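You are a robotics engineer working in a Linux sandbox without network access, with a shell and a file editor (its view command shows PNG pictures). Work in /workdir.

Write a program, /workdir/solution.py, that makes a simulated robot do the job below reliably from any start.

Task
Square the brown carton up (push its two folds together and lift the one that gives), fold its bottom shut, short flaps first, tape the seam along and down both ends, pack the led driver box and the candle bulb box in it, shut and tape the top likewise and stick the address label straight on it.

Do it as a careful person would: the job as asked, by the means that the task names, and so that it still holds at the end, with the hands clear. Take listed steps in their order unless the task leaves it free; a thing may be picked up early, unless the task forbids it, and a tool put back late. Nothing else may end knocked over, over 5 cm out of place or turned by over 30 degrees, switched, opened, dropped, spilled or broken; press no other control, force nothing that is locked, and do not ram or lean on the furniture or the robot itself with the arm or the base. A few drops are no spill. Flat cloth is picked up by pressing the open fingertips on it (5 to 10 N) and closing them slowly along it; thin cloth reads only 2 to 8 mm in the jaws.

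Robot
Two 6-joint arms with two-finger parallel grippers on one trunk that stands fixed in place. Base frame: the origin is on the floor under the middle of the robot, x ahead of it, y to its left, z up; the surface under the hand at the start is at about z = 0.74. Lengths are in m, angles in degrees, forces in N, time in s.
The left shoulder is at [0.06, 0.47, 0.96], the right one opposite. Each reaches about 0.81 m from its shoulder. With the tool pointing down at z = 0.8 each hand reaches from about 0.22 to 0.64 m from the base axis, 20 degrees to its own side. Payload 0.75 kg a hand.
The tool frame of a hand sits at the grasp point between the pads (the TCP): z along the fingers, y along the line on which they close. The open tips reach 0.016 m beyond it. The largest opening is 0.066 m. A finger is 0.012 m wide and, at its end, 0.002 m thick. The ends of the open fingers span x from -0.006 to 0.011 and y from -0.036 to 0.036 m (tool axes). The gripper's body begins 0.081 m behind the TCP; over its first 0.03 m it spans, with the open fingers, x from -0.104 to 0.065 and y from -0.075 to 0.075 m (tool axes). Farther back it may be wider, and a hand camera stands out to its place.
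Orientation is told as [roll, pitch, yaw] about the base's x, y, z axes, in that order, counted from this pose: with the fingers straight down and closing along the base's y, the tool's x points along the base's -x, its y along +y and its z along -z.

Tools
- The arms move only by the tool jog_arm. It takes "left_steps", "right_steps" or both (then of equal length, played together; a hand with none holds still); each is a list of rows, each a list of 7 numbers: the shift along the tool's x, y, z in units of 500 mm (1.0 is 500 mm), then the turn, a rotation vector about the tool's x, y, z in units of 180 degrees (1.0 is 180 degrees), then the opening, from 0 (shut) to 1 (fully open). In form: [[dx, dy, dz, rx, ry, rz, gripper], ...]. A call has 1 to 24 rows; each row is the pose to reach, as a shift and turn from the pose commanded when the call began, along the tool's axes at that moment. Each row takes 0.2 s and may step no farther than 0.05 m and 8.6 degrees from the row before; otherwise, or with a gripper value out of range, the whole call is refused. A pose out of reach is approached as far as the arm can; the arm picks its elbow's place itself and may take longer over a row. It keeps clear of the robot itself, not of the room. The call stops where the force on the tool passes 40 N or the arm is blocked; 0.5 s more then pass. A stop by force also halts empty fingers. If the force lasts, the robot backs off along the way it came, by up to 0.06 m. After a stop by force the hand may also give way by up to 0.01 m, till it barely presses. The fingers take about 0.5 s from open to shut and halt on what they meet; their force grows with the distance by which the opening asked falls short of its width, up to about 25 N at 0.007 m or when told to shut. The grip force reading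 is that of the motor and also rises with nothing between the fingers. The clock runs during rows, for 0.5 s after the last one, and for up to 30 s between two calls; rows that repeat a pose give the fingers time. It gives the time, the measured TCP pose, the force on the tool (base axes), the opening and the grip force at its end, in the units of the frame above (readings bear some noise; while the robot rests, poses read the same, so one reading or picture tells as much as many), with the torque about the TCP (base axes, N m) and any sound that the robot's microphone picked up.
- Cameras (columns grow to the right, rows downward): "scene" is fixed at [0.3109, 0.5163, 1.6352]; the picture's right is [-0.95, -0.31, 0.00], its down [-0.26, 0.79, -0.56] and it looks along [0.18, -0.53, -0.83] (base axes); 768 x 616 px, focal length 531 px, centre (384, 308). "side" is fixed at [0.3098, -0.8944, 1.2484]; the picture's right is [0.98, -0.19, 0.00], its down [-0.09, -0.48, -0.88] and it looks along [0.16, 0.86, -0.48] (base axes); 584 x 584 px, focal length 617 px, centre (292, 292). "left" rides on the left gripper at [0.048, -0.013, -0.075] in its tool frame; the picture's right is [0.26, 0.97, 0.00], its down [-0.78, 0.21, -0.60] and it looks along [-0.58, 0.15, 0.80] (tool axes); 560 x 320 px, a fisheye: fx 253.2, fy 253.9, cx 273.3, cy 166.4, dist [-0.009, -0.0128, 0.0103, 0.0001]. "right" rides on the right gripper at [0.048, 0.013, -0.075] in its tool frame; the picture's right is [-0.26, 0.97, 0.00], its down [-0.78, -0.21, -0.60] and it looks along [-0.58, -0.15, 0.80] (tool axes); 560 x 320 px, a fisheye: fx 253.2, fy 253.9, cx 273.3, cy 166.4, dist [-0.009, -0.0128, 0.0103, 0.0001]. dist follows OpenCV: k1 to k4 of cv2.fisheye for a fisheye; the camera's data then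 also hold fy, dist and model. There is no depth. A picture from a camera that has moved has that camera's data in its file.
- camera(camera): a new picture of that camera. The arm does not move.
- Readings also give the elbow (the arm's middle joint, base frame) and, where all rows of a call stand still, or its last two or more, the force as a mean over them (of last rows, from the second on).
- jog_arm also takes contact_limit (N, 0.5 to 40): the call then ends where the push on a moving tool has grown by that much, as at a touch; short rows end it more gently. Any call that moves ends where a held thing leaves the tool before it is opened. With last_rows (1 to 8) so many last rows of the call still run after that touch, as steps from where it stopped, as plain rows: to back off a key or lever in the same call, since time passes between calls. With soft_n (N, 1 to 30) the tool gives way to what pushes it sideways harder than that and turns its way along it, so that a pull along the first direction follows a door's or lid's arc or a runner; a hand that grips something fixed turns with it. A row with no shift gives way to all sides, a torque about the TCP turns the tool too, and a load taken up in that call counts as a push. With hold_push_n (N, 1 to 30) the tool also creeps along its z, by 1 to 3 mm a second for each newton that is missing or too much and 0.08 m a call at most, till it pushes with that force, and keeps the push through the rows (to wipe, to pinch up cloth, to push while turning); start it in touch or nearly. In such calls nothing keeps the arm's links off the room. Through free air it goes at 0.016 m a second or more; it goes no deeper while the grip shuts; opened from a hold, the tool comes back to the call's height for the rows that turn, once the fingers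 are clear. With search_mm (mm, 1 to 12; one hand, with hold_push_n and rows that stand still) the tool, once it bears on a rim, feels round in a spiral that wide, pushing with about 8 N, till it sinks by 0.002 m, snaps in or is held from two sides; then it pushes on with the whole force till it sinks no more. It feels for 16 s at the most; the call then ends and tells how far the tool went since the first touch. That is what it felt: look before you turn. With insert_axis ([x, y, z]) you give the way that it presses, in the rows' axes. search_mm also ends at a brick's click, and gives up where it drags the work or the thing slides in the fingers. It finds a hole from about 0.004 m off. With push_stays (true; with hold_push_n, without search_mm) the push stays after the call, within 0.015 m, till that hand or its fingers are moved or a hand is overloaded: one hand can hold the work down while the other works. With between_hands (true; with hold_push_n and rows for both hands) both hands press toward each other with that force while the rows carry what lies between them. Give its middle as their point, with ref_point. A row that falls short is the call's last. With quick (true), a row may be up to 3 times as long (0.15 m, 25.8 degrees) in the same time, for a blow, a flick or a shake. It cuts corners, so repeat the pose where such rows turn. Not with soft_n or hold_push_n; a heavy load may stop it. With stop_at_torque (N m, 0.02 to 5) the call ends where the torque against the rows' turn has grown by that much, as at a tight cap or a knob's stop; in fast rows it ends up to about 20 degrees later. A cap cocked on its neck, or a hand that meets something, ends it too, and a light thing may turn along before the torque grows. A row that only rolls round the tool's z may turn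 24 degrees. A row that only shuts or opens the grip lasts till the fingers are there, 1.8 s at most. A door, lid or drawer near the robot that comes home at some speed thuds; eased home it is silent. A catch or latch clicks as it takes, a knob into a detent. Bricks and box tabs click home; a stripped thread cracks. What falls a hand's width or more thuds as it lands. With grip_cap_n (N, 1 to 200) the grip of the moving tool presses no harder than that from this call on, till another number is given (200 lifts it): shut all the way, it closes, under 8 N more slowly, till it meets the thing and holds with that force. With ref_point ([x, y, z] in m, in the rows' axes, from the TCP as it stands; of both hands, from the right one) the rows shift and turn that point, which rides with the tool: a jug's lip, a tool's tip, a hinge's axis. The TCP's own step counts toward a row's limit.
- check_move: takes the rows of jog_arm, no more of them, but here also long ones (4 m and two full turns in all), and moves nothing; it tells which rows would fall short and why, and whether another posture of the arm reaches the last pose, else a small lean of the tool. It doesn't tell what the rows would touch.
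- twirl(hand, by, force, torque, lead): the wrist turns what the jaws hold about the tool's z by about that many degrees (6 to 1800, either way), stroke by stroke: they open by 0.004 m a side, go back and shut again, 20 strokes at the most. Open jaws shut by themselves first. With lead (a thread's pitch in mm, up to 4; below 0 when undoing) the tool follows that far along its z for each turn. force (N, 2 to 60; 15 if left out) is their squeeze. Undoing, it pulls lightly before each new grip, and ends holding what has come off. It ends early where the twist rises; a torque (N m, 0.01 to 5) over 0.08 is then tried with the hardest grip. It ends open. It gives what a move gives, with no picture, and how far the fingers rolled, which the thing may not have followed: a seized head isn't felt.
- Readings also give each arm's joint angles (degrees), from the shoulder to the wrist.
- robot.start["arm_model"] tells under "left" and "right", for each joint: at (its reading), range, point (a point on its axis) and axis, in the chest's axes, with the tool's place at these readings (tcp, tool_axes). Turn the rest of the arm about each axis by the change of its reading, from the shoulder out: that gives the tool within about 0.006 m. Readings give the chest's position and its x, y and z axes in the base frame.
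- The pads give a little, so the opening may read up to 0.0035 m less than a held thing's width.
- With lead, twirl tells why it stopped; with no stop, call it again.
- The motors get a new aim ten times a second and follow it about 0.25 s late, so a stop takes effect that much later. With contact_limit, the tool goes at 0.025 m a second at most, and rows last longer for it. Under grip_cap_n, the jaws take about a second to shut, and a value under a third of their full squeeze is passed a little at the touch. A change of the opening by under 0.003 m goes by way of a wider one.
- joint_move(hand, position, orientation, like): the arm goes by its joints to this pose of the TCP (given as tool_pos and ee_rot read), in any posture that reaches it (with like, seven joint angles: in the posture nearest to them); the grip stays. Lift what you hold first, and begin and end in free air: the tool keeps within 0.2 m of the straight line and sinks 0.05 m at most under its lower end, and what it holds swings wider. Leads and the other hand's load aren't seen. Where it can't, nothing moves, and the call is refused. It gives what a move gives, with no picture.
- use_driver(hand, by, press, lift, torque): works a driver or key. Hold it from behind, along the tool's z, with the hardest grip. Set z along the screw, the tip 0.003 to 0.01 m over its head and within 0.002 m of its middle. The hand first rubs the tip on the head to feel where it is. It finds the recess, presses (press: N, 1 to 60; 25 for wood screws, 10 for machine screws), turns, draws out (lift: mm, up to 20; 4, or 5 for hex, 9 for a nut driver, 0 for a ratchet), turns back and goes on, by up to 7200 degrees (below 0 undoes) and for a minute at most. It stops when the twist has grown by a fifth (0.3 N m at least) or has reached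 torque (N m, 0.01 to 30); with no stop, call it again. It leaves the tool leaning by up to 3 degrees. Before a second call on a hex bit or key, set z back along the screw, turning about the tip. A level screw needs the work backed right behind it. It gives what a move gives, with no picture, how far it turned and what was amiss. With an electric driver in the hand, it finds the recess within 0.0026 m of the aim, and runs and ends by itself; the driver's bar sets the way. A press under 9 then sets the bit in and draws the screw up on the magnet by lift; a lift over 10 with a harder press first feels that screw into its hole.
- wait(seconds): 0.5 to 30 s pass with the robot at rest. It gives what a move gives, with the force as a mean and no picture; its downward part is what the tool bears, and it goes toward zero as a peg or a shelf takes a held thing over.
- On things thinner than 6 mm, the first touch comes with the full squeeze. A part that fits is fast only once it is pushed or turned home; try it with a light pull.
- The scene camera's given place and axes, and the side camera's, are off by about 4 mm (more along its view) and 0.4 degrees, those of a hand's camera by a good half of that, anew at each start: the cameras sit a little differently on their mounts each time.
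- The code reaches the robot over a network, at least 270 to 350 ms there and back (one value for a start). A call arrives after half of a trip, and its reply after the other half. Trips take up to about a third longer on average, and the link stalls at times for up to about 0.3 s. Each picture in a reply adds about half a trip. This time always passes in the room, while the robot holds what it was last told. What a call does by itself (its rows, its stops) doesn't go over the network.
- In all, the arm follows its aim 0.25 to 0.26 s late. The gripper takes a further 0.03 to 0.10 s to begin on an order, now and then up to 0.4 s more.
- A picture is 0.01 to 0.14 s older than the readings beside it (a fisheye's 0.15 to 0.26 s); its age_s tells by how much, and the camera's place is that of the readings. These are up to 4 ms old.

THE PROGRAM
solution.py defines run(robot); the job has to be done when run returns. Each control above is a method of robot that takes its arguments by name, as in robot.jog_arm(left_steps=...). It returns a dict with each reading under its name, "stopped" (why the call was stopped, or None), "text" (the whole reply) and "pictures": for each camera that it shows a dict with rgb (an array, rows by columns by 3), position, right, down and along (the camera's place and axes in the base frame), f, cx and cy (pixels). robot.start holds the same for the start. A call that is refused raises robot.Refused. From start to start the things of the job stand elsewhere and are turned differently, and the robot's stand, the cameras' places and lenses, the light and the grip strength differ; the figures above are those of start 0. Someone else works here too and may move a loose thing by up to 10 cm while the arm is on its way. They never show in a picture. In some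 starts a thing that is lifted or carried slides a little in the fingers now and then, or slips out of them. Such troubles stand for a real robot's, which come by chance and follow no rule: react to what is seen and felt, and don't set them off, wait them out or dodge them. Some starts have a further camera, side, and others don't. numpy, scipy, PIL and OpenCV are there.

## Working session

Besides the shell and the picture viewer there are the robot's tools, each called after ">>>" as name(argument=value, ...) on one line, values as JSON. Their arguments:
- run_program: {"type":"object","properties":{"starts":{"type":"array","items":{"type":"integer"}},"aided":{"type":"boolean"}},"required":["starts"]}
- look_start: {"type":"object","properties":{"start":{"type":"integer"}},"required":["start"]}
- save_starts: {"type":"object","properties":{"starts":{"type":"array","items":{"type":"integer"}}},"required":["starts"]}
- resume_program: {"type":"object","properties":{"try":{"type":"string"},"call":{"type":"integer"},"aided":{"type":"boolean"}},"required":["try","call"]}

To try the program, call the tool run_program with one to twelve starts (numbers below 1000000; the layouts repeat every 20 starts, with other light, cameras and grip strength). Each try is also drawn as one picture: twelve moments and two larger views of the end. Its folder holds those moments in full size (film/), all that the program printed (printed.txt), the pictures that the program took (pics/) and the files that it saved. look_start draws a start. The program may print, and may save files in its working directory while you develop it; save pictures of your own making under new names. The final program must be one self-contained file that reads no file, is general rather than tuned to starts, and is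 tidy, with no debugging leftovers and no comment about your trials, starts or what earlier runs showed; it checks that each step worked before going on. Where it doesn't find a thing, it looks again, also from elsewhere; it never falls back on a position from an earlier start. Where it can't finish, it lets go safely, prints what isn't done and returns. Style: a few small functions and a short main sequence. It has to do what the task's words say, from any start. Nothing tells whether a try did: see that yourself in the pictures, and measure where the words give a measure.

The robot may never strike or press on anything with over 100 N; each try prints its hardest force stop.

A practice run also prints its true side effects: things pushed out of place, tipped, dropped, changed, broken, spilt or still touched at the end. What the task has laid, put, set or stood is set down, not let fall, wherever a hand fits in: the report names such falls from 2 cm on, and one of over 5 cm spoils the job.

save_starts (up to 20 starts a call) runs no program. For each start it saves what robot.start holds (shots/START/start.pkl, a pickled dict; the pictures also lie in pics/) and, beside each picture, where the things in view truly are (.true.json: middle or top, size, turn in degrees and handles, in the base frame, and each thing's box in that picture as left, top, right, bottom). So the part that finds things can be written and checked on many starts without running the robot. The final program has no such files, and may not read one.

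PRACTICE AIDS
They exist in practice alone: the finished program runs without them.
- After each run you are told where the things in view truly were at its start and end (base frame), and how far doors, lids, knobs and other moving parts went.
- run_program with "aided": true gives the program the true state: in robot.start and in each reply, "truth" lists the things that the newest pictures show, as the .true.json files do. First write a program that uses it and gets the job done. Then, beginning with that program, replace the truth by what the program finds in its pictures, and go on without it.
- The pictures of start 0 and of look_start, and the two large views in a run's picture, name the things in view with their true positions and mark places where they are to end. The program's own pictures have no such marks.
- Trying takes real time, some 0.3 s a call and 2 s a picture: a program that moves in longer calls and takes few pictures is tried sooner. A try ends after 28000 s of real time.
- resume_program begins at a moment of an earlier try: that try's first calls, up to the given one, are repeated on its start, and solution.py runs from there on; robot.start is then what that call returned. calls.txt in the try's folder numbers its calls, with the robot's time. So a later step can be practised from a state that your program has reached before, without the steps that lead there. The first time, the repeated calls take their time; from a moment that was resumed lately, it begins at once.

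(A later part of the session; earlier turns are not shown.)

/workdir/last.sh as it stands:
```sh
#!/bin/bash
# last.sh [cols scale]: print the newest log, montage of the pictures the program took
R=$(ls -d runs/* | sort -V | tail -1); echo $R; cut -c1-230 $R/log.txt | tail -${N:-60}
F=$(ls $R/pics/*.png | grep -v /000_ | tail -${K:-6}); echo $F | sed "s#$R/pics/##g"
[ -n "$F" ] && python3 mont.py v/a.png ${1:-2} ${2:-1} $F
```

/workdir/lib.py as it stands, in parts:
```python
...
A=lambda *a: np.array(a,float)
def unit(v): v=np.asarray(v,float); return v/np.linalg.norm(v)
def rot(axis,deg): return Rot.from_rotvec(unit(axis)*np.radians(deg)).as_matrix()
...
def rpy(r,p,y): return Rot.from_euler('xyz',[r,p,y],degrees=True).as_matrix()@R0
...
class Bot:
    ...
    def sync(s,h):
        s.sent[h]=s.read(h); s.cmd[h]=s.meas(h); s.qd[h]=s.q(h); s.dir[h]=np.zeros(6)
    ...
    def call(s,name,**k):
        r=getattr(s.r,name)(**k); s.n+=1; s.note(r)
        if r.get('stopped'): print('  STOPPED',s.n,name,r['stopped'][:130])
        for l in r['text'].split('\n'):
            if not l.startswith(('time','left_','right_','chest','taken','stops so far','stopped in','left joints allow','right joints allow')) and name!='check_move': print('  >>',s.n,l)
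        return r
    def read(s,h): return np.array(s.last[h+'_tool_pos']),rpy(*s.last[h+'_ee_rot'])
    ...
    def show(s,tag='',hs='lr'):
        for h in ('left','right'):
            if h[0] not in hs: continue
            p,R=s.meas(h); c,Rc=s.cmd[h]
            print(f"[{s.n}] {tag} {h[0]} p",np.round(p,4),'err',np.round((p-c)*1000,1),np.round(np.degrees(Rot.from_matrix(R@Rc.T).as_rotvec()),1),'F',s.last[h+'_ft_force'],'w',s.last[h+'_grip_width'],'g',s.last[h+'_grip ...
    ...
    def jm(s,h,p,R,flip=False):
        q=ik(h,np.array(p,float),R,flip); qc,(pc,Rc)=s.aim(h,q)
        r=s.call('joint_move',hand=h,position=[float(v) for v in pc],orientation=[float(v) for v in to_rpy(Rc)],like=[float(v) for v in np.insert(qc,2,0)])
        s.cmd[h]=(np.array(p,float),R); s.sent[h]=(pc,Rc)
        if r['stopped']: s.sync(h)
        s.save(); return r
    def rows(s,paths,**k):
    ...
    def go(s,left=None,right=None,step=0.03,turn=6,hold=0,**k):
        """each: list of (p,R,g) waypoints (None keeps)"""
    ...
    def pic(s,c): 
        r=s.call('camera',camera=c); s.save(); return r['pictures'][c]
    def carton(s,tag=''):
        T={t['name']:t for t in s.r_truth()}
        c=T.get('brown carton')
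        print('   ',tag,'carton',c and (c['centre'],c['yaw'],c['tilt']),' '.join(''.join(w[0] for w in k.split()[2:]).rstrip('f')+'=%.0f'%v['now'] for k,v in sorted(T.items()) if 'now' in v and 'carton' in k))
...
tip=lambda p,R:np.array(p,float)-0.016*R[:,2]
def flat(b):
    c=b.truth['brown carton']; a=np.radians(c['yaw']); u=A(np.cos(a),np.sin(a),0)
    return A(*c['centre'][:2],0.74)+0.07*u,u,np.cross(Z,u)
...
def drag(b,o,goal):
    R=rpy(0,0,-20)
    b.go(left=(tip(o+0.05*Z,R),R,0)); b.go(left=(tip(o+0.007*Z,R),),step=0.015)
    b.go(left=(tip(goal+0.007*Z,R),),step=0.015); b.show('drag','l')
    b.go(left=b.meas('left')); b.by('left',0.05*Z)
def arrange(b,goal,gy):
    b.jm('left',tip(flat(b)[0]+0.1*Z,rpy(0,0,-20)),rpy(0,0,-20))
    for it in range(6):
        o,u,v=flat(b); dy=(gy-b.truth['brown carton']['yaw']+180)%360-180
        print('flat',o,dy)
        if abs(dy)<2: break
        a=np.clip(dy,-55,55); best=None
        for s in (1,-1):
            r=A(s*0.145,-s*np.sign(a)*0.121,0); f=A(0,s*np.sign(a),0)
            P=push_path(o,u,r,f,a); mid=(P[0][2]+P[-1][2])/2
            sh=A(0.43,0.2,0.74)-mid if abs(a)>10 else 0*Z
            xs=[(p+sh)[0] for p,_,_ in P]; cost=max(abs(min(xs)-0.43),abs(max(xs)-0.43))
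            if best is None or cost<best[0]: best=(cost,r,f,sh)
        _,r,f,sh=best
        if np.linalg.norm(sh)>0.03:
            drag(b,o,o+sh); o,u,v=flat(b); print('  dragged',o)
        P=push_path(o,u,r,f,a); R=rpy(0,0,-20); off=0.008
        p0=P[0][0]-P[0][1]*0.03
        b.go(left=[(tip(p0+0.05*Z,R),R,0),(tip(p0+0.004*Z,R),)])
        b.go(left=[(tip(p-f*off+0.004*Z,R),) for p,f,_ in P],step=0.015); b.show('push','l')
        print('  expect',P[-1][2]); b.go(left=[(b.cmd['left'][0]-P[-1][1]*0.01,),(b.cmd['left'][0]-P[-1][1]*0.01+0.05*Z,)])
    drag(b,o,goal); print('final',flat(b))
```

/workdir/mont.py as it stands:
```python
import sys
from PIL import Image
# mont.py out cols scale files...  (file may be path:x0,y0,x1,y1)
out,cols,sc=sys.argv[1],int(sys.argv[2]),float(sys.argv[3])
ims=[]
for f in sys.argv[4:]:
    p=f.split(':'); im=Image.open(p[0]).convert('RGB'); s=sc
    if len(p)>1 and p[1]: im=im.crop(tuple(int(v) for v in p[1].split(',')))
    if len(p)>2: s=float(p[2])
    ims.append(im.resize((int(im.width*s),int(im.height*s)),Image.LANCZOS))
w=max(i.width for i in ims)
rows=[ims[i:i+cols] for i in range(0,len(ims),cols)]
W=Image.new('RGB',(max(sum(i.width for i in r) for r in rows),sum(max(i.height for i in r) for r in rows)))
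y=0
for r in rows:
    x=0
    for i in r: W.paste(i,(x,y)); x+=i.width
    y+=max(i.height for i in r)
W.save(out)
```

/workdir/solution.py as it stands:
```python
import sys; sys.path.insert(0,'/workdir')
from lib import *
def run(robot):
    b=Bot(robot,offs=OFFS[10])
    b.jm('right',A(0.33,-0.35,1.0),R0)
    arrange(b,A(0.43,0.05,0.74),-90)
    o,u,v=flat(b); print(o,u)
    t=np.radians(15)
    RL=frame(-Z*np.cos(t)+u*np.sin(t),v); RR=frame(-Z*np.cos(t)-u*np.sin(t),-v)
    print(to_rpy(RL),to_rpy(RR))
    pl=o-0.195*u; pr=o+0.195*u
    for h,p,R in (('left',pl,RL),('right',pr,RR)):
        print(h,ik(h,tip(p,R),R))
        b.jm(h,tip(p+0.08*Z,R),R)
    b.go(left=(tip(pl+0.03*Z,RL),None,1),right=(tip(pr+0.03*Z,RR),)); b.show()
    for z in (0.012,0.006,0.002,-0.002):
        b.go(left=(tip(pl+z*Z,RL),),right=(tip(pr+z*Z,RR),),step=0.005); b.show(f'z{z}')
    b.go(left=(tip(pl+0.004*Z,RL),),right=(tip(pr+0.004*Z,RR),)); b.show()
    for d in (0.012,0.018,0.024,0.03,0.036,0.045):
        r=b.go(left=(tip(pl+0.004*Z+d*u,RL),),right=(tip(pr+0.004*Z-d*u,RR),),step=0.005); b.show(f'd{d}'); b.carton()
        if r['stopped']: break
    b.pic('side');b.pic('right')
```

>>> run_program(starts=[10], aided=true)

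```text
start 10: the program crashed; ended at 23 s after 11 calls; force stops 0; side effects: none; picture: runs/008_start10/film.png
truly, at the start (base frame, m): brown carton middle [0.378, 0.083, 0.742], turned 9.0 degrees; led driver box middle [0.314, -0.302, 0.76], turned 55.0 degrees; brown carton inside top [0.385, 0.039, 0.813], turned 9.0 degrees; candle bulb box middle [0.453, -0.313, 0.76], turned 69.0 degrees; address label middle [0.622, -0.304, 0.815], turned -84.0 degrees; brown carton left bottom flap middle [0.362, -0.003, 0.748], turned to 0.0 degrees (shut 90.0, open 0.0); brown carton left wall middle [0.348, 0.078, 0.748], turned to 2.0 degrees (shut 90.0, open 0.0); brown carton front bottom flap middle [0.392, -0.002, 0.742], turned to 0.0 degrees (shut 90.0, open 0.0); brown carton left top flap middle [0.335, 0.16, 0.748], turned to 0.0 degrees (shut 90.0, open 0.0); brown carton front top flap middle [0.364, 0.168, 0.742], turned to 0.0 degrees (shut 90.0, open 0.0); label feeder middle [0.648, -0.301, 0.777], turned -84.0 degrees; brown carton back wall middle [0.516, 0.106, 0.751], turned to 178.0 degrees (shut 90.0, open 0.0); brown carton back bottom flap middle [0.53, 0.021, 0.751], turned to 0.0 degrees (shut 90.0, open 0.0); brown carton back top flap middle [0.502, 0.191, 0.751], turned to 0.0 degrees (shut 90.0, open 0.0); brown carton right bottom flap middle [0.559, 0.03, 0.744], turned to -0.0 degrees (shut 90.0, open 0.0); brown carton right top flap middle [0.532, 0.192, 0.744], turned to -0.0 degrees (shut 90.0, open 0.0)
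truly, at the end (base frame, m): brown carton middle [0.395, 0.265, 0.742], turned -56.0 degrees; led driver box middle [0.314, -0.302, 0.76], turned 55.0 degrees; brown carton inside top [0.358, 0.24, 0.814], turned -56.0 degrees; candle bulb box middle [0.453, -0.313, 0.76], turned 69.0 degrees; address label middle [0.622, -0.304, 0.815], turned -84.0 degrees; brown carton left bottom flap middle [0.31, 0.243, 0.748], turned to 0.4 degrees (shut 90.0, open 0.0); brown carton front bottom flap middle [0.324, 0.216, 0.742], turned to -0.0 degrees (shut 90.0, open 0.0); brown carton left wall middle [0.378, 0.29, 0.748], turned to 2.0 degrees (shut 90.0, open 0.0); brown carton back bottom flap middle [0.403, 0.101, 0.751], turned to 0.0 degrees (shut 90.0, open 0.0); brown carton left top flap middle [0.446, 0.336, 0.748], turned to 0.0 degrees (shut 90.0, open 0.0); brown carton front top flap middle [0.467, 0.314, 0.742], turned to 0.1 degrees (shut 90.0, open 0.0); brown carton right bottom flap middle [0.423, 0.078, 0.744], turned to -0.0 degrees (shut 90.0, open 0.0); brown carton back wall middle [0.474, 0.149, 0.751], turned to 178.0 degrees (shut 90.0, open 0.0); brown carton back top flap middle [0.545, 0.198, 0.751], turned to 0.0 degrees (shut 90.0, open 0.0); label feeder middle [0.648, -0.301, 0.777], turned -84.0 degrees; red banana plug middle [0.519, -0.611, 0.746], turned 0.0 degrees
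truly, parts that move: brown carton left bottom flap turns from 90 (shut) to 0 (open) degrees: 0 at the start, 0 to 0.4 on the way, 0.4 at the end; brown carton left wall turns from 90 (shut) to 0 (open) degrees: 2 at the start, 2 to 2 on the way, 2 at the end; brown carton front bottom flap turns from 90 (shut) to 0 (open) degrees: 0 at the start, 0 to 0.1 on the way, -0 at the end; brown carton left top flap turns from 90 (shut) to 0 (open) degrees: 0 at the start, 0 to 0 on the way, 0 at the end; brown carton front top flap turns from 90 (shut) to 0 (open) degrees: 0 at the start, 0 to 0.1 on the way, 0.1 at the end; brown carton back wall turns from 90 (shut) to 0 (open) degrees: 178 at the start, 178 to 178 on the way, 178 at the end; brown carton back bottom flap turns from 90 (shut) to 0 (open) degrees: 0 at the start, 0 to 0 on the way, 0 at the end; brown carton back top flap turns from 90 (shut) to 0 (open) degrees: 0 at the start, 0 to 0 on the way, 0 at the end
Traceback (most recent call last):
  File "solution.py", line 6, in run
    arrange(b,A(0.43,0.05,0.74),-90)
    ~~~~~~~^^^^^^^^^^^^^^^^^^^^^^^^^
  File "/workdir/lib.py", line 172, in arrange
    b.go(left=[(tip(p0+0.05*Z,R),R,0),(tip(p0+0.004*Z,R),)])
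    ~~~~^^^^^^^^^^^^^^^^^^^^^^^^^^^^^^^^^^^^^^^^^^^^^^^^^^^^
  File "/workdir/lib.py", line 126, in go
    return s.rows(out,**k)
           ~~~~~~^^^^^^^^^
  File "/workdir/lib.py", line 103, in rows
    if q is None or (q<LO-1).any() or (q>HI+1).any(): raise ValueError(f'out of reach {h} {p} {q}')
                                                      ^^^^^^^^^^^^^^^^^^^^^^^^^^^^^^^^^^^^^^^^^^^^^
ValueError: out of reach left [0.6122 0.1768 0.8063] None
```

```bash
cd /workdir; sed -i "s/print('   ',tag,'carton',c and (c\['centre'\],c\['yaw'\],c\['tilt'\]),.*/print('   ',tag,'carton',c and (c['centre'],c['yaw'],c['tilt']),' '.join(''.join(w[0] for w in k.split()[2:]).rstrip('f')+'=%.0f'%v['now'] for k,v in sorted(T.items()) if 'now' in v and 'carton' in k))/" lib.py; ./last.sh | cut -c1-200 | sed "s/'[a-z]* [bt]': -\?0.[0-9],//g"
```

```text
runs/008_start10
flat [0.4471 0.094  0.74  ] -99.0
[5] drag l p [0.4177 0.148  0.7699] err [ 2.2 -4.5  6.9] [-0.9 -0.5 -0.3] F [7.6, -8.0, -1.5] w 0.0 g 16.6
  dragged [0.4171 0.147  0.74  ]
[10] push l p [0.2534 0.2547 0.7618] err [ 0.7 -2.1  1.8] [-0.5 -0.4 -0.7] F [3.5, -5.5, -2.1] w 0.0 g 16.5
  expect [0.4462 0.2421 0.74  ]
flat [0.4341 0.207  0.74  ] -34.0
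```

```bash
cd /workdir; python3 - <<'E'
s=open('lib.py').read()
s+='''
def down(h,pts,yaw=0,reach=0.575):
    sh=A(.06,.47 if h=='left' else -.47,.96); pts=np.atleast_2d(pts)
    far=pts[np.argmax(np.linalg.norm(pts-sh,axis=1))]; d=unit((far-sh)*[1,1,0])
    for t in range(0,61,5):
        R=rot(np.cross(d,Z),t)@rpy(0,0,yaw)
        if np.linalg.norm(pts-0.216*R[:,2]-sh,axis=1).max()<reach: break
    return R
'''
s=s.replace("R=rpy(0,0,-20); off=0.008","R=down('left',[p-f*0.03 for p,f,_ in P],-20); off=0.008").replace("c=0.125","c=0.112")
s=s.replace("    R=rpy(0,0,-20)\n    b.go(left=(tip(o+0.05","    R=down('left',[o,goal],-20)\n    b.go(left=(tip(o+0.05")
open('lib.py','w').write(s)
E
sed -i 's/^def run(robot):/def run(robot):\n    import traceback\n    try: main(robot)\n    except Exception: print(traceback.format_exc()[-700:])\ndef main(robot):/' solution.py
```

```text
(no output)
```

>>> run_program(starts=[10], aided=true)

```text
start 10: the program ran to its end; ended at 79 s after 36 calls; force stops 0; side effects: none; picture: runs/009_start10/film.png
truly, at the start (base frame, m): brown carton middle [0.378, 0.083, 0.742], turned 9.0 degrees; led driver box middle [0.314, -0.302, 0.76], turned 55.0 degrees; brown carton inside top [0.385, 0.039, 0.813], turned 9.0 degrees; candle bulb box middle [0.453, -0.313, 0.76], turned 69.0 degrees; address label middle [0.622, -0.304, 0.815], turned -84.0 degrees; brown carton left bottom flap middle [0.362, -0.003, 0.748], turned to 0.0 degrees (shut 90.0, open 0.0); brown carton left wall middle [0.348, 0.078, 0.748], turned to 2.0 degrees (shut 90.0, open 0.0); brown carton front bottom flap middle [0.392, -0.002, 0.742], turned to 0.0 degrees (shut 90.0, open 0.0); brown carton left top flap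 middle [0.335, 0.16, 0.748], turned to 0.0 degrees (shut 90.0, open 0.0); brown carton front top flap middle [0.364, 0.168, 0.742], turned to 0.0 degrees (shut 90.0, open 0.0); label feeder middle [0.648, -0.301, 0.777], turned -84.0 degrees; brown carton back wall middle [0.516, 0.106, 0.751], turned to 178.0 degrees (shut 90.0, open 0.0); brown carton back bottom flap middle [0.53, 0.021, 0.751], turned to 0.0 degrees (shut 90.0, open 0.0); brown carton back top flap middle [0.502, 0.191, 0.751], turned to 0.0 degrees (shut 90.0, open 0.0); brown carton right bottom flap middle [0.559, 0.03, 0.744], turned to -0.0 degrees (shut 90.0, open 0.0); brown carton right top flap middle [0.532, 0.192, 0.744], turned to -0.0 degrees (shut 90.0, open 0.0)
truly, at the end (base frame, m): brown carton middle [0.362, 0.243, 0.742], turned -50.0 degrees; led driver box middle [0.314, -0.302, 0.76], turned 55.0 degrees; brown carton inside top [0.328, 0.214, 0.813], turned -50.0 degrees; candle bulb box middle [0.453, -0.313, 0.76], turned 69.0 degrees; address label middle [0.622, -0.304, 0.815], turned -84.0 degrees; brown carton left wall middle [0.343, 0.266, 0.748], turned to 2.0 degrees (shut 90.0, open 0.0); brown carton left top flap middle [0.406, 0.319, 0.748], turned to 0.0 degrees (shut 90.0, open 0.0); brown carton left bottom flap middle [0.28, 0.213, 0.748], turned to 0.2 degrees (shut 90.0, open 0.0); brown carton front top flap middle [0.429, 0.298, 0.742], turned to 0.1 degrees (shut 90.0, open 0.0); brown carton front bottom flap middle [0.296, 0.188, 0.742], turned to 0.2 degrees (shut 90.0, open 0.0); brown carton back wall middle [0.452, 0.135, 0.751], turned to 178.0 degrees (shut 90.0, open 0.0); brown carton back top flap middle [0.518, 0.191, 0.751], turned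 to 0.0 degrees (shut 90.0, open 0.0); brown carton back bottom flap middle [0.386, 0.08, 0.751], turned to 0.0 degrees (shut 90.0, open 0.0); brown carton right bottom flap middle [0.408, 0.06, 0.744], turned to -0.0 degrees (shut 90.0, open 0.0); label feeder middle [0.648, -0.301, 0.777], turned -84.0 degrees; red banana plug middle [0.519, -0.611, 0.746], turned 0.0 degrees
truly, parts that move: brown carton left bottom flap turns from 90 (shut) to 0 (open) degrees: 0 at the start, 0 to 0.4 on the way, 0.2 at the end; brown carton left wall turns from 90 (shut) to 0 (open) degrees: 2 at the start, 2 to 2 on the way, 2 at the end; brown carton front bottom flap turns from 90 (shut) to 0 (open) degrees: 0 at the start, 0 to 0.2 on the way, 0.2 at the end; brown carton left top flap turns from 90 (shut) to 0 (open) degrees: 0 at the start, 0 to 0 on the way, 0 at the end; brown carton front top flap turns from 90 (shut) to 0 (open) degrees: 0 at the start, 0 to 0.1 on the way, 0.1 at the end; brown carton back wall turns from 90 (shut) to 0 (open) degrees: 178 at the start, 178 to 178 on the way, 178 at the end; brown carton back bottom flap turns from 90 (shut) to 0 (open) degrees: 0 at the start, 0 to 0 on the way, 0 at the end; brown carton back top flap turns from 90 (shut) to 0 (open) degrees: 0 at the start, 0 to 0 on the way, 0 at the end
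```

```bash
cd /workdir; ./last.sh | cut -c1-150
```

```text
runs/009_start10
flat [0.4471 0.094  0.74  ] -99.0
[5] drag l p [0.4203 0.1565 0.7701] err [ 2.  -5.3  7.1] [-0.9 -0.7 -0.3] F [7.4, -7.8, -1.5] w 0.0 g 16.6
  dragged [0.4199 0.1562 0.74  ]
[9] push l p [0.248  0.2429 0.7612] err [-0.1 -1.4  1.2] [-0.3 -0.1 -0.1] F [4.1, -4.2, -4.5] w 0.0 g 16.7
  expect [0.4419 0.233  0.74  ]
flat [0.435  0.2124 0.74  ] -40.0
[13] drag l p [0.4085 0.19   0.7701] err [6.1 0.9 7.1] [-0.4 -1.2  0.2] F [8.4, -4.6, 1.8] w 0.0 g 16.7
  dragged [0.407  0.1894 0.74  ]
  >> 16 left hand out of reach, approached as far as the arm can: row 9 (row 9: the arm would meet the robot's body; short by 0.029 m and 1.0 degrees)
[17] push l p [0.3374 0.3509 0.8109] err [ 4.4 -5.2 50.9] [-1.5 -0.8  0.3] F [-5.1, 1.5, 0.8] w 0.0 g 16.7
  expect [0.462  0.2111 0.74  ]
flat [0.407  0.1894 0.74  ] -40.0
[20] push l p [0.3371 0.3525 0.8111] err [ 4.1 -3.6 51.1] [-1.  -0.4  0.3] F [-6.1, 1.4, 1.3] w 0.0 g 17.2
  expect [0.462  0.2111 0.74  ]
flat [0.407  0.1894 0.74  ] -40.0
[23] push l p [0.3377 0.3531 0.8106] err [ 4.6 -3.  50.6] [-1.1 -0.3  0.2] F [-6.0, 1.9, 1.5] w 0.0 g 16.4
  expect [0.462  0.2111 0.74  ]
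flat [0.407  0.1894 0.74  ] -40.0
[26] push l p [0.3374 0.3517 0.8108] err [ 4.4 -4.4 50.8] [-1.  -0.3 -0.1] F [-4.8, 1.7, 1.0] w 0.0 g 16.9
  expect [0.462  0.2111 0.74  ]
flat [0.407  0.1894 0.74  ] -40.0
[29] push l p [0.3373 0.3536 0.8098] err [ 4.3 -2.5 49.8] [-1.3 -0.4  0. ] F [-5.7, 3.0, 0.9] w 0.0 g 17.3
  expect [0.462  0.2111 0.74  ]
[33] drag l p [0.4303 0.047  0.819 ] err [ 0.3 -3.  56. ] [-1.1 -0.2  0.1] F [-7.4, 9.5, 0.2] w 0.0 g 16.4
final (array([0.407 , 0.1894, 0.74  ]), array([ 0.6428, -0.766 ,  0.    ]), array([ 0.766 ,  0.6428, -0.    ]))
[0.407  0.1894 0.74  ] [ 0.6428 -0.766   0.    ]
[  0. -15. -50.] [  0. -15. 130.]
left [  25.4679   13.4233  151.4681   77.1815    6.3274 -100.896 ]
right None
Traceback (most recent call last):
  File "solution.py", line 5, in run
    try: main(robot)
         ~~~~^^^^^^^
  File "solution.py", line 18, in main
    b.jm(h,tip(p+0.08*Z,R),R)
    ~~~~^^^^^^^^^^^^^^^^^^^^^
  File "/workdir/lib.py", line 90, in jm
    q=ik(h,np.array(p,float),R,flip); qc,(pc,Rc)=s.aim(h,q)
                                                 ~~~~~^^^^^
  File "/workdir/lib.py", line 86, in aim
    s.dir[h]=np.clip(s.dir[h]+(q-s.qd[h])/0.15,-1,1); s.qd[h]=q
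                               ~^~~~~~~~
TypeError: unsupported operand type(s) for -: 'NoneType' and 'float'
```

```bash
cd /workdir; python3 - <<'E'
s=open('lib.py').read()
s=s.replace("for t in range(0,61,5):","for t in np.arange(0,61,1.0):")
s=s.replace("R=down('left',[p-f*0.03 for p,f,_ in P],-20); off=0.008","off=0.008")
s=s.replace("        p0=P[0][0]-P[0][1]*0.03\n","        p0=P[0][0]-P[0][1]*0.03; R=down('left',p0,-20)\n")
s=s.replace("[(tip(p-f*off+0.004*Z,R),) for p,f,_ in P]","[(tip(p-f*off+0.004*Z,down('left',p,-20)),down('left',p,-20)) for p,f,_ in P]")
s=s.replace("            if r['stopped']:\n                for h in paths: s.sync(h)","            if r['stopped'] or 'out of reach' in r['text']:\n                for h in paths: s.sync(h)")
open('lib.py','w').write(s)
E
```

```text
(no output)
```

>>> run_program(starts=[10], aided=true)

```text
start 10: the program ran to its end; ended at 57 s after 36 calls; force stops 0; side effects: none; picture: runs/010_start10/film.png
truly, at the start (base frame, m): brown carton middle [0.378, 0.083, 0.742], turned 9.0 degrees; led driver box middle [0.314, -0.302, 0.76], turned 55.0 degrees; brown carton inside top [0.385, 0.039, 0.813], turned 9.0 degrees; candle bulb box middle [0.453, -0.313, 0.76], turned 69.0 degrees; address label middle [0.622, -0.304, 0.815], turned -84.0 degrees; brown carton left bottom flap middle [0.362, -0.003, 0.748], turned to 0.0 degrees (shut 90.0, open 0.0); brown carton left wall middle [0.348, 0.078, 0.748], turned to 2.0 degrees (shut 90.0, open 0.0); brown carton front bottom flap middle [0.392, -0.002, 0.742], turned to 0.0 degrees (shut 90.0, open 0.0); brown carton left top flap middle [0.335, 0.16, 0.748], turned to 0.0 degrees (shut 90.0, open 0.0); brown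 carton front top flap middle [0.364, 0.168, 0.742], turned to 0.0 degrees (shut 90.0, open 0.0); label feeder middle [0.648, -0.301, 0.777], turned -84.0 degrees; brown carton back wall middle [0.516, 0.106, 0.751], turned to 178.0 degrees (shut 90.0, open 0.0); brown carton back bottom flap middle [0.53, 0.021, 0.751], turned to 0.0 degrees (shut 90.0, open 0.0); brown carton back top flap middle [0.502, 0.191, 0.751], turned to 0.0 degrees (shut 90.0, open 0.0); brown carton right bottom flap middle [0.559, 0.03, 0.744], turned to -0.0 degrees (shut 90.0, open 0.0); brown carton right top flap middle [0.532, 0.192, 0.744], turned to -0.0 degrees (shut 90.0, open 0.0)
truly, at the end (base frame, m): brown carton middle [0.385, 0.104, 0.742], turned -50.0 degrees; led driver box middle [0.314, -0.302, 0.76], turned 55.0 degrees; brown carton inside top [0.351, 0.076, 0.813], turned -50.0 degrees; candle bulb box middle [0.453, -0.313, 0.76], turned 69.0 degrees; address label middle [0.622, -0.304, 0.815], turned -84.0 degrees; brown carton left wall middle [0.366, 0.127, 0.748], turned to 2.0 degrees (shut 90.0, open 0.0); brown carton left top flap middle [0.429, 0.181, 0.748], turned to 0.0 degrees (shut 90.0, open 0.0); brown carton left bottom flap middle [0.303, 0.074, 0.748], turned to 0.2 degrees (shut 90.0, open 0.0); brown carton front top flap middle [0.451, 0.16, 0.742], turned to 0.1 degrees (shut 90.0, open 0.0); brown carton front bottom flap middle [0.319, 0.049, 0.742], turned to 0.2 degrees (shut 90.0, open 0.0); brown carton back wall middle [0.475, -0.003, 0.751], turned to 178.0 degrees (shut 90.0, open 0.0); brown carton back top flap middle [0.541, 0.053, 0.751], turned to 0.0 degrees (shut 90.0, open 0.0); brown carton back bottom flap middle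 [0.409, -0.058, 0.751], turned to 0.0 degrees (shut 90.0, open 0.0); brown carton right bottom flap middle [0.432, -0.079, 0.744], turned to -0.0 degrees (shut 90.0, open 0.0); label feeder middle [0.648, -0.301, 0.777], turned -84.0 degrees; red banana plug middle [0.519, -0.611, 0.746], turned 0.0 degrees
truly, parts that move: brown carton left bottom flap turns from 90 (shut) to 0 (open) degrees: 0 at the start, 0 to 0.4 on the way, 0.2 at the end; brown carton left wall turns from 90 (shut) to 0 (open) degrees: 2 at the start, 2 to 2 on the way, 2 at the end; brown carton front bottom flap turns from 90 (shut) to 0 (open) degrees: 0 at the start, 0 to 0.2 on the way, 0.2 at the end; brown carton left top flap turns from 90 (shut) to 0 (open) degrees: 0 at the start, 0 to 0 on the way, 0 at the end; brown carton front top flap turns from 90 (shut) to 0 (open) degrees: 0 at the start, 0 to 0.1 on the way, 0.1 at the end; brown carton back wall turns from 90 (shut) to 0 (open) degrees: 178 at the start, 178 to 178 on the way, 178 at the end; brown carton back bottom flap turns from 90 (shut) to 0 (open) degrees: 0 at the start, 0 to 0 on the way, 0 at the end; brown carton back top flap turns from 90 (shut) to 0 (open) degrees: 0 at the start, 0 to 0 on the way, 0 at the end
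```

```bash
cd /workdir; ./last.sh | cut -c1-150
```

```text
runs/010_start10
flat [0.4471 0.094  0.74  ] -99.0
[5] drag l p [0.4203 0.1565 0.7701] err [ 2.  -5.3  7.1] [-0.9 -0.7 -0.3] F [7.4, -7.8, -1.5] w 0.0 g 16.6
  dragged [0.4199 0.1562 0.74  ]
[9] push l p [0.248  0.2429 0.7612] err [-0.1 -1.4  1.2] [-0.3 -0.1 -0.1] F [4.1, -4.2, -4.5] w 0.0 g 16.7
  expect [0.4419 0.233  0.74  ]
flat [0.435  0.2124 0.74  ] -40.0
[13] drag l p [0.4085 0.1901 0.77  ] err [6.1 1.  7. ] [-0.5 -1.2  0.2] F [8.6, -4.4, 1.7] w 0.0 g 16.7
  dragged [0.407  0.1894 0.74  ]
  >> 16 left hand out of reach, approached as far as the arm can: row 9 (row 9: the arm would meet the robot's body; short by 0.028 m and 1.0 degrees)
  >> 17 left hand out of reach, approached as far as the arm can: row 2 (row 2: the arm would meet the robot's body; short by 0.006 m and 0.0 degrees)
[17] push l p [0.2069 0.2039 0.7948] err [0. 0. 0.] [0. 0. 0.] F [1.1, -2.2, 3.5] w 0.0 g 16.7
  expect [0.462  0.2111 0.74  ]
  >> 18 left hand out of reach, approached as far as the arm can: row 1 (row 1: the arm would meet the robot's body; short by 0.012 m and 2.0 degrees)
flat [0.407  0.1894 0.74  ] -40.0
  >> 19 left hand out of reach, approached as far as the arm can: row 2 (row 2: the arm would meet the robot's body; short by 0.023 m and 1.0 degrees)
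  >> 20 left hand out of reach, approached as far as the arm can: row 2 (row 2: the arm would meet the robot's body; short by 0.011 m and 0.0 degrees)
[20] push l p [0.206  0.2023 0.7956] err [0. 0. 0.] [0. 0. 0.] F [0.6, -2.5, 3.6] w 0.0 g 16.6
  expect [0.462  0.2111 0.74  ]
  >> 21 left hand out of reach, approached as far as the arm can: row 1 (row 1: the arm would meet the robot's body; short by 0.012 m and 2.0 degrees)
flat [0.407  0.1894 0.74  ] -40.0
  >> 22 left hand out of reach, approached as far as the arm can: row 2 (row 2: the arm would meet the robot's body; short by 0.022 m and 1.0 degrees)
  >> 23 left hand out of reach, approached as far as the arm can: row 2 (row 2: the arm would meet the robot's body; short by 0.009 m and 0.0 degrees)
[23] push l p [0.2062 0.2002 0.7947] err [0. 0. 0.] [0. 0. 0.] F [0.0, -1.2, 4.0] w 0.0 g 16.9
  expect [0.462  0.2111 0.74  ]
  >> 24 left hand out of reach, approached as far as the arm can: row 1 (row 1: the arm would meet the robot's body; short by 0.012 m and 1.0 degrees)
flat [0.407  0.1894 0.74  ] -40.0
  >> 25 left hand out of reach, approached as far as the arm can: row 2 (row 2: the arm would meet the robot's body; short by 0.023 m and 1.0 degrees)
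  >> 26 left hand out of reach, approached as far as the arm can: row 2 (row 2: the arm would meet the robot's body; short by 0.012 m and 0.0 degrees)
[26] push l p [0.2051 0.2035 0.7964] err [0. 0. 0.] [0. 0. 0.] F [-0.3, -0.8, 4.6] w 0.0 g 16.0
  expect [0.462  0.2111 0.74  ]
  >> 27 left hand out of reach, approached as far as the arm can: row 1 (row 1: the arm would meet the robot's body; short by 0.011 m and 2.0 degrees)
flat [0.407  0.1894 0.74  ] -40.0
  >> 28 left hand out of reach, approached as far as the arm can: row 2 (row 2: the arm would meet the robot's body; short by 0.023 m and 1.0 degrees)
  >> 29 left hand out of reach, approached as far as the arm can: row 2 (row 2: the arm would meet the robot's body; short by 0.009 m and 0.0 degrees)
[29] push l p [0.2072 0.2006 0.7945] err [0. 0. 0.] [0. 0. 0.] F [1.2, -2.1, 5.1] w 0.0 g 16.1
  expect [0.462  0.2111 0.74  ]
  >> 30 left hand out of reach, approached as far as the arm can: row 1 (row 1: the arm would meet the robot's body; short by 0.011 m and 1.0 degrees)
[33] drag l p [0.4323 0.051  0.7699] err [2.3 1.  6.9] [-0.4 -0.7  0.1] F [-8.3, 11.5, 5.4] w 0.0 g 16.4
final (array([0.43  , 0.0504, 0.74  ]), array([ 0.6428, -0.766 ,  0.    ]), array([ 0.766 ,  0.6428, -0.    ]))
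[0.43   0.0504 0.74  ] [ 0.6428 -0.766   0.    ]
[  0. -15. -50.] [  0. -15. 130.]
left [ 47.4561  22.5255 129.9109   3.0199  12.5947  -5.4047]
right None
Traceback (most recent call last):
  File "solution.py", line 5, in run
    try: main(robot)
         ~~~~^^^^^^^
  File "solution.py", line 18, in main
    b.jm(h,tip(p+0.08*Z,R),R)
    ~~~~^^^^^^^^^^^^^^^^^^^^^
  File "/workdir/lib.py", line 90, in jm
    q=ik(h,np.array(p,float),R,flip); qc,(pc,Rc)=s.aim(h,q)
                                                 ~~~~~^^^^^
  File "/workdir/lib.py", line 86, in aim
    s.dir[h]=np.clip(s.dir[h]+(q-s.qd[h])/0.15,-1,1); s.qd[h]=q
                               ~^~~~~~~~
TypeError: unsupported operand type(s) for -: 'NoneType' and 'float'
```

```bash
cd /workdir; python3 - <<'E'
s=open('lib.py').read()
s=s.replace("xs=[(p+sh)[0] for p,_,_ in P]; cost=max(abs(min(xs)-0.43),abs(max(xs)-0.43))","xs=[(p-f*0.02+sh)[0] for p,f,_ in P]; dx=max(0.27-min(xs),0)-max(max(xs)-0.64,0); sh=sh+dx*X; cost=abs(dx)")
s=s.replace("if np.linalg.norm(sh)>0.03:","if np.linalg.norm(sh)>0.02:")
s=s.replace("if abs(dy)<2: break","if abs(dy)<3: break")
open('lib.py','w').write(s)
E
```

```text
(no output)
```

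>>> run_program(starts=[10], aided=true)

```text
start 10: the program ran to its end; ended at 84 s after 48 calls; force stops 0; side effects: order is still touched; order right is still touched; order back is still touched; order left is still touched; picture: runs/011_start10/film.png
truly, at the start (base frame, m): brown carton middle [0.378, 0.083, 0.742], turned 9.0 degrees; led driver box middle [0.314, -0.302, 0.76], turned 55.0 degrees; brown carton inside top [0.385, 0.039, 0.813], turned 9.0 degrees; candle bulb box middle [0.453, -0.313, 0.76], turned 69.0 degrees; address label middle [0.622, -0.304, 0.815], turned -84.0 degrees; brown carton left bottom flap middle [0.362, -0.003, 0.748], turned to 0.0 degrees (shut 90.0, open 0.0); brown carton left wall middle [0.348, 0.078, 0.748], turned to 2.0 degrees (shut 90.0, open 0.0); brown carton front bottom flap middle [0.392, -0.002, 0.742], turned to 0.0 degrees (shut 90.0, open 0.0); brown carton left top flap middle [0.335, 0.16, 0.748], turned to 0.0 degrees (shut 90.0, open 0.0); brown carton front top flap middle [0.364, 0.168, 0.742], turned to 0.0 degrees (shut 90.0, open 0.0); label feeder middle [0.648, -0.301, 0.777], turned -84.0 degrees; brown carton back wall middle [0.516, 0.106, 0.751], turned to 178.0 degrees (shut 90.0, open 0.0); brown carton back bottom flap middle [0.53, 0.021, 0.751], turned to 0.0 degrees (shut 90.0, open 0.0); brown carton back top flap middle [0.502, 0.191, 0.751], turned to 0.0 degrees (shut 90.0, open 0.0); brown carton right bottom flap middle [0.559, 0.03, 0.744], turned to -0.0 degrees (shut 90.0, open 0.0); brown carton right top flap middle [0.532, 0.192, 0.744], turned to -0.0 degrees (shut 90.0, open 0.0)
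truly, at the end (base frame, m): brown carton middle [0.44, 0.119, 0.742], turned -89.0 degrees; led driver box middle [0.314, -0.302, 0.76], turned 55.0 degrees; brown carton inside top [0.395, 0.118, 0.813], turned -89.0 degrees; candle bulb box middle [0.453, -0.313, 0.76], turned 69.0 degrees; address label middle [0.622, -0.304, 0.815], turned -84.0 degrees; brown carton left wall middle [0.439, 0.149, 0.748], turned to 2.0 degrees (shut 90.0, open 0.0); brown carton right wall middle [0.444, -0.051, 0.744], turned to 2.0 degrees (shut 90.0, open 0.0); brown carton right top flap middle [0.526, -0.049, 0.744], turned to -0.0 degrees (shut 90.0, open 0.0); brown carton back wall middle [0.443, -0.021, 0.75], turned to 178.0 degrees (shut 90.0, open 0.0); brown carton left top flap middle [0.522, 0.151, 0.748], turned to 0.0 degrees (shut 90.0, open 0.0); brown carton left bottom flap middle [0.357, 0.148, 0.748], turned to 0.0 degrees (shut 90.0, open 0.0); brown carton right bottom flap middle [0.361, -0.053, 0.744], turned to -0.0 degrees (shut 90.0, open 0.0); brown carton back top flap middle [0.529, -0.019, 0.75], turned to 0.5 degrees (shut 90.0, open 0.0); brown carton front top flap middle [0.526, 0.121, 0.742], turned to 0.1 degrees (shut 90.0, open 0.0); brown carton front bottom flap middle [0.354, 0.117, 0.742], turned to 0.1 degrees (shut 90.0, open 0.0); brown carton back bottom flap middle [0.357, -0.023, 0.75], turned to 0.2 degrees (shut 90.0, open 0.0)
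truly, parts that move: brown carton left bottom flap turns from 90 (shut) to 0 (open) degrees: 0 at the start, 0 to 0 on the way, 0 at the end; brown carton left wall turns from 90 (shut) to 0 (open) degrees: 2 at the start, 2 to 2 on the way, 2 at the end; brown carton front bottom flap turns from 90 (shut) to 0 (open) degrees: 0 at the start, 0 to 0.1 on the way, 0.1 at the end; brown carton left top flap turns from 90 (shut) to 0 (open) degrees: 0 at the start, 0 to 0 on the way, 0 at the end; brown carton front top flap turns from 90 (shut) to 0 (open) degrees: 0 at the start, 0 to 0.1 on the way, 0.1 at the end; brown carton back wall turns from 90 (shut) to 0 (open) degrees: 178 at the start, 178 to 178 on the way, 178 at the end; brown carton back bottom flap turns from 90 (shut) to 0 (open) degrees: 0 at the start, 0 to 0.2 on the way, 0.2 at the end; brown carton back top flap turns from 90 (shut) to 0 (open) degrees: 0 at the start, 0 to 0.5 on the way, 0.5 at the end
```

```bash
cd /workdir; ./last.sh | cut -c1-130
```

```text
runs/011_start10
flat [0.4471 0.094  0.74  ] -99.0
[5] drag l p [0.4441 0.2307 0.7704] err [ 2.5 -7.5  7.4] [-1.  -0.7 -0.4] F [7.3, -6.9, -0.7] w 0.0 g 16.6
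  dragged [0.4431 0.228  0.74  ]
[9] push l p [0.6083 0.1374 0.761 ] err [-0.6 -2.2  1.9] [-0.4 -0.2  0. ] F [-5.3, 3.7, 2.2] w 0.0 g 16.7
  expect [0.4198 0.1515 0.74  ]
flat [0.4271 0.2376 0.74  ] -21.0
[13] drag l p [0.4514 0.2058 0.7699] err [5.9 2.5 6.9] [ 0.1 -0.8  0.2] F [-8.6, 7.8, 11.7] w 0.0 g 17.1
  dragged [0.4522 0.2061 0.74  ]
[17] push l p [0.55   0.0572 0.7615] err [ 0.6 -2.2  2.2] [-0.1 -0.3 -0.2] F [-12.5, 10.4, 2.9] w 0.0 g 17.1
  expect [0.4215 0.199  0.74  ]
flat [0.4423 0.2147 0.74  ] 8.0
[20] push l p [0.3251 0.0665 0.7621] err [-0.2 -2.   2.1] [-0.1  0.1  0.2] F [-5.5, 7.4, 2.2] w 0.0 g 17.0
  expect [0.4543 0.2134 0.74  ]
flat [0.4401 0.2233 0.74  ] -5.0
[23] push l p [0.5575 0.0788 0.7609] err [-0.9 -1.4  1.4] [-0.1 -0.   0.2] F [-12.3, 9.2, 3.0] w 0.0 g 16.4
  expect [0.4326 0.2226 0.74  ]
flat [0.4361 0.2282 0.74  ] 4.0
[26] push l p [0.3127 0.0805 0.7627] err [-0.5 -2.3  2.7] [-0.4 -0.   0.1] F [-3.4, 6.5, 2.8] w 0.0 g 16.1
  expect [0.4421 0.2277 0.74  ]
flat [0.4364 0.232  0.74  ] -2.0
[30] drag l p [0.4367 0.0513 0.7696] err [6.7 1.3 6.6] [-0.2 -0.4  0.7] F [-2.7, 5.0, 8.0] w 0.0 g 16.9
final (array([0.4364, 0.049 , 0.74  ]), array([ 0.0349, -0.9994,  0.    ]), array([ 0.9994,  0.0349, -0.    ]))
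[0.4364 0.049  0.74  ] [ 0.0349 -0.9994  0.    ]
[ -0. -15. -88.] [ -0. -15.  92.]
left [ 24.8496  33.0287 107.2388  23.6407  35.1595 -82.0326]
right [ 34.8651  41.4594  89.5994  18.8688  42.2381 -70.4228]
[35]  l p [0.4299 0.2492 0.7879] err [0.4 1.1 2.4] [-0.1 -0.1 -0.1] F [1.4, -0.5, 2.1] w 0.0659 g 0.0
[35]  r p [ 0.4416 -0.15    0.7862] err [-1.8 -0.   0.8] [ 0.1 -0.1  0.4] F [0.5, 0.9, 3.1] w 0.0659 g 0.0
[36] z0.012 l p [0.4304 0.2486 0.7684] err [0.9 0.5 1. ] [-0.2 -0.1  0.1] F [0.5, -0.5, 3.1] w 0.0659 g 0.0
[36] z0.012 r p [ 0.4416 -0.1501  0.7679] err [-1.8 -0.1  0.5] [ 0.1 -0.   0.1] F [0.8, 0.0, 2.6] w 0.0659 g 0.1
[37] z0.006 l p [0.43   0.2496 0.7618] err [0.5 1.6 0.4] [-0.2  0.1 -0. ] F [0.5, -0.4, 2.6] w 0.0659 g 0.0
[37] z0.006 r p [ 0.4409 -0.151   0.7608] err [-2.5 -1.  -0.6] [-0.3  0.2 -0. ] F [-3.0, -1.4, 2.5] w 0.0659 g 0.1
[38] z0.002 l p [0.4303 0.2497 0.7601] err [0.8 1.6 2.7] [-0.3  0.1  0.2] F [-2.5, 2.7, 7.9] w 0.0655 g 0.1
[38] z0.002 r p [ 0.4402 -0.1515  0.7566] err [-3.2 -1.5 -0.8] [-0.5  0.4  0. ] F [-6.9, -4.4, 5.7] w 0.0659 g 0.1
[39] z-0.002 l p [0.4311 0.2498 0.7596] err [1.6 1.7 6.2] [-0.5 -0.   0.4] F [-7.0, 4.9, 16.8] w 0.0647 g 0.1
[39] z-0.002 r p [ 0.4403 -0.1512  0.7564] err [-3.1 -1.2  3. ] [-0.5  0.4  0.3] F [-11.9, -9.8, 13.7] w 0.0659 g 0.1
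[40]  l p [0.4289 0.2503 0.7603] err [-0.6  2.3  0.9] [ 0.1  0.3 -0.2] F [5.8, -1.7, -5.8] w 0.0659 g 0.0
[40]  r p [ 0.4402 -0.1511  0.7581] err [-3.2 -1.1 -1.3] [-0.6  0.4  0.2] F [3.1, 1.8, -5.6] w 0.0659 g 0.0
[41] d0.012 l p [0.4296 0.2351 0.7616] err [-0.3 -1.   2.1] [-0.1 -0.1 -0.1] F [-6.4, 1.9, 2.6] w 0.0659 g 0.0
[41] d0.012 r p [ 0.4447 -0.1377  0.7618] err [1.7 0.3 2.4] [-0.1 -0.2  0.2] F [-6.2, -4.4, 2.8] w 0.0659 g 0.1
     carton ([0.434, 0.119, 0.742], -88.0, 0) bb=0 bt=0 bw=178 fb=0 ft=0 lb=0 lt=0 lw=2 rb=-0 rt=-0
[42] d0.018 l p [0.4313 0.2288 0.7618] err [ 1.2 -1.3  2.3] [ 0.  -0.2 -0.3] F [-6.1, 3.1, 2.5] w 0.0659 g 0.1
[42] d0.018 r p [ 0.4442 -0.1306  0.7619] err [1.4 1.3 2.4] [ 0.1 -0.2  0.2] F [-6.2, -3.9, 2.1] w 0.0659 g 0.0
     carton ([0.434, 0.119, 0.742], -88.0, 0) bb=0 bt=0 bw=178 fb=0 ft=0 lb=0 lt=0 lw=2 rb=-0 rt=-0
[43] d0.024 l p [0.4337 0.2267 0.7607] err [3.3 2.6 1.3] [ 0.3 -0.2 -0.4] F [-7.0, 5.4, 3.6] w 0.0659 g 0.1
[43] d0.024 r p [ 0.4466 -0.1283  0.7615] err [ 4.  -2.4  2. ] [-0.2 -0.2 -0.1] F [-6.3, -7.5, 2.0] w 0.0659 g 0.1
     carton ([0.434, 0.119, 0.742], -88.0, 0) bb=0 bt=0 bw=178 fb=0 ft=0 lb=0 lt=0 lw=2 rb=-0 rt=-0
[44] d0.03 l p [0.4352 0.2268 0.7599] err [4.7 8.7 0.4] [ 0.6 -0.4 -0.6] F [-8.7, 9.4, 5.1] w 0.0659 g 0.0
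[44] d0.03 r p [ 0.4515 -0.1281  0.7614] err [ 9.1 -8.1  1.9] [-0.4 -0.5 -0.5] F [-7.0, -9.6, 4.1] w 0.0659 g 0.1
     carton ([0.435, 0.12, 0.742], -88.0, 0) bb=0 bt=0 bw=178 fb=0 ft=0 lb=0 lt=0 lw=2 rb=-0 rt=-0
[45] d0.036 l p [0.4371 0.2267 0.76  ] err [ 6.3 14.6  0.6] [ 0.8 -0.3 -0.8] F [-10.0, 12.4, 6.3] w 0.0659 g 0.0
[45] d0.036 r p [ 0.4533 -0.1276  0.7615] err [ 11.1 -13.6   2. ] [-0.6 -0.4 -0.9] F [-7.5, -12.9, 5.0] w 0.0659 g 0.1
     carton ([0.436, 0.12, 0.742], -89.0, 0) bb=0 bt=0 bw=178 fb=0 ft=0 lb=0 lt=0 lw=2 rb=-0 rt=-0
[46] d0.045 l p [0.4408 0.2259 0.76  ] err [ 9.8 22.8  0.6] [ 1.3 -0.3 -0.6] F [-10.6, 16.7, 7.0] w 0.0659 g 0.1
[46] d0.045 r p [ 0.4588 -0.1277  0.7604] err [ 17.  -22.7   1. ] [-1.1 -0.6 -0.8] F [-8.4, -17.0, 6.1] w 0.0659 g 0.0
     carton ([0.44, 0.119, 0.742], -89.0, 0) bb=0 bt=0 bw=178 fb=0 ft=0 lb=0 lt=0 lw=2 rb=-0 rt=-0
060_side.png 061_right.png
```

```bash
cd /workdir; cat > solution.py <<'E'
import sys; sys.path.insert(0,'/workdir')
from lib import *
import traceback
def run(robot):
    try:
        exec(open('/workdir/exp.py').read(),globals()); main(robot)
    except Exception: print(traceback.format_exc()[-700:])
E
cat > exp.py <<'E'
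def main(robot):
    b=Bot(robot,'/workdir/runs/011_start10/state_45.pkl')
    o,u,v=flat(b); o=A(0.4364,0.049,0.74)
    RR=b.cmd['right'][1]; RL=b.cmd['left'][1]
    for th in (3,6,10,15,25,40,55,70,85,95):
        t=np.radians(th); pre=0.016 if th<12 else 0.01
        p=o+u*(0.03+0.145*np.cos(t)-pre)+Z*(0.004+0.135*np.sin(t))
        b.go(right=(tip(p,RR),),left=(tip(o-u*(0.175-pre)+0.004*Z,RL),),step=0.01); b.show(f'th{th}','r'); b.carton()
        if th in (15,55,95): b.pic('side')
    b.go(right=(b.cmd['right'][0]+0.05*u,),step=0.005); b.carton()
    b.call('wait',seconds=3); b.carton(); b.pic('side')
E
```

```text
(no output)
```

>>> resume_program(try="011_start10", call=45, aided=true)

```text
start 10: the program ran to its end; ended at 96 s after 11 calls; force stops 0; side effects: order right is still touched; order back is still touched; order left is still touched; picture: runs/012_start10/film.png
truly, at the start (base frame, m): brown carton middle [0.378, 0.083, 0.742], turned 9.0 degrees; led driver box middle [0.314, -0.302, 0.76], turned 55.0 degrees; brown carton inside top [0.385, 0.039, 0.813], turned 9.0 degrees; candle bulb box middle [0.453, -0.313, 0.76], turned 69.0 degrees; address label middle [0.622, -0.304, 0.815], turned -84.0 degrees; brown carton left bottom flap middle [0.362, -0.003, 0.748], turned to 0.0 degrees (shut 90.0, open 0.0); brown carton left wall middle [0.348, 0.078, 0.748], turned to 2.0 degrees (shut 90.0, open 0.0); brown carton front bottom flap middle [0.392, -0.002, 0.742], turned to 0.0 degrees (shut 90.0, open 0.0); brown carton left top flap middle [0.335, 0.16, 0.748], turned to 0.0 degrees (shut 90.0, open 0.0); brown carton front top flap middle [0.364, 0.168, 0.742], turned to 0.0 degrees (shut 90.0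, open 0.0); label feeder middle [0.648, -0.301, 0.777], turned -84.0 degrees; brown carton back wall middle [0.516, 0.106, 0.751], turned to 178.0 degrees (shut 90.0, open 0.0); brown carton back bottom flap middle [0.53, 0.021, 0.751], turned to 0.0 degrees (shut 90.0, open 0.0); brown carton back top flap middle [0.502, 0.191, 0.751], turned to 0.0 degrees (shut 90.0, open 0.0); brown carton right bottom flap middle [0.559, 0.03, 0.744], turned to -0.0 degrees (shut 90.0, open 0.0); brown carton right top flap middle [0.532, 0.192, 0.744], turned to -0.0 degrees (shut 90.0, open 0.0)
truly, at the end (base frame, m): brown carton middle [0.44, 0.125, 0.742], turned -89.0 degrees; led driver box middle [0.314, -0.302, 0.76], turned 55.0 degrees; brown carton inside top [0.395, 0.124, 0.813], turned -89.0 degrees; candle bulb box middle [0.453, -0.313, 0.76], turned 69.0 degrees; address label middle [0.622, -0.304, 0.815], turned -84.0 degrees; brown carton left wall middle [0.438, 0.212, 0.812], turned to 77.7 degrees (shut 90.0, open 0.0); brown carton right wall middle [0.443, 0.008, 0.812], turned to 77.7 degrees (shut 90.0, open 0.0); brown carton left top flap middle [0.52, 0.214, 0.812], turned to 0.0 degrees (shut 90.0, open 0.0); brown carton left bottom flap middle [0.355, 0.21, 0.812], turned to 0.0 degrees (shut 90.0, open 0.0); brown carton right top flap middle [0.525, 0.01, 0.811], turned to -0.0 degrees (shut 90.0, open 0.0); brown carton back wall middle [0.441, 0.095, 0.882], turned to 102.3 degrees (shut 90.0, open 0.0); brown carton back top flap middle [0.527, 0.097, 0.882], turned to 0.5 degrees (shut 90.0, open 0.0); brown carton right bottom flap middle [0.361, 0.006, 0.812], turned to -0.0 degrees (shut 90.0, open 0.0); brown carton front top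 flap middle [0.526, 0.127, 0.742], turned to 0.1 degrees (shut 90.0, open 0.0); brown carton front bottom flap middle [0.354, 0.123, 0.742], turned to 1.0 degrees (shut 90.0, open 0.0); brown carton back bottom flap middle [0.354, 0.093, 0.882], turned to 0.2 degrees (shut 90.0, open 0.0)
truly, parts that move: brown carton left bottom flap turns from 90 (shut) to 0 (open) degrees: 0 at the start, 0 to 0 on the way, 0 at the end; brown carton left wall turns from 90 (shut) to 0 (open) degrees: 2 at the start, 2 to 77.7 on the way, 77.7 at the end; brown carton front bottom flap turns from 90 (shut) to 0 (open) degrees: 0 at the start, 0 to 1 on the way, 1 at the end; brown carton left top flap turns from 90 (shut) to 0 (open) degrees: 0 at the start, 0 to 0 on the way, 0 at the end; brown carton front top flap turns from 90 (shut) to 0 (open) degrees: 0 at the start, 0 to 0.1 on the way, 0.1 at the end; brown carton back wall turns from 90 (shut) to 0 (open) degrees: 178 at the start, 102.3 to 178 on the way, 102.3 at the end; brown carton back bottom flap turns from 90 (shut) to 0 (open) degrees: 0 at the start, 0 to 0.2 on the way, 0.2 at the end; brown carton back top flap turns from 90 (shut) to 0 (open) degrees: 0 at the start, 0 to 0.5 on the way, 0.5 at the end
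```

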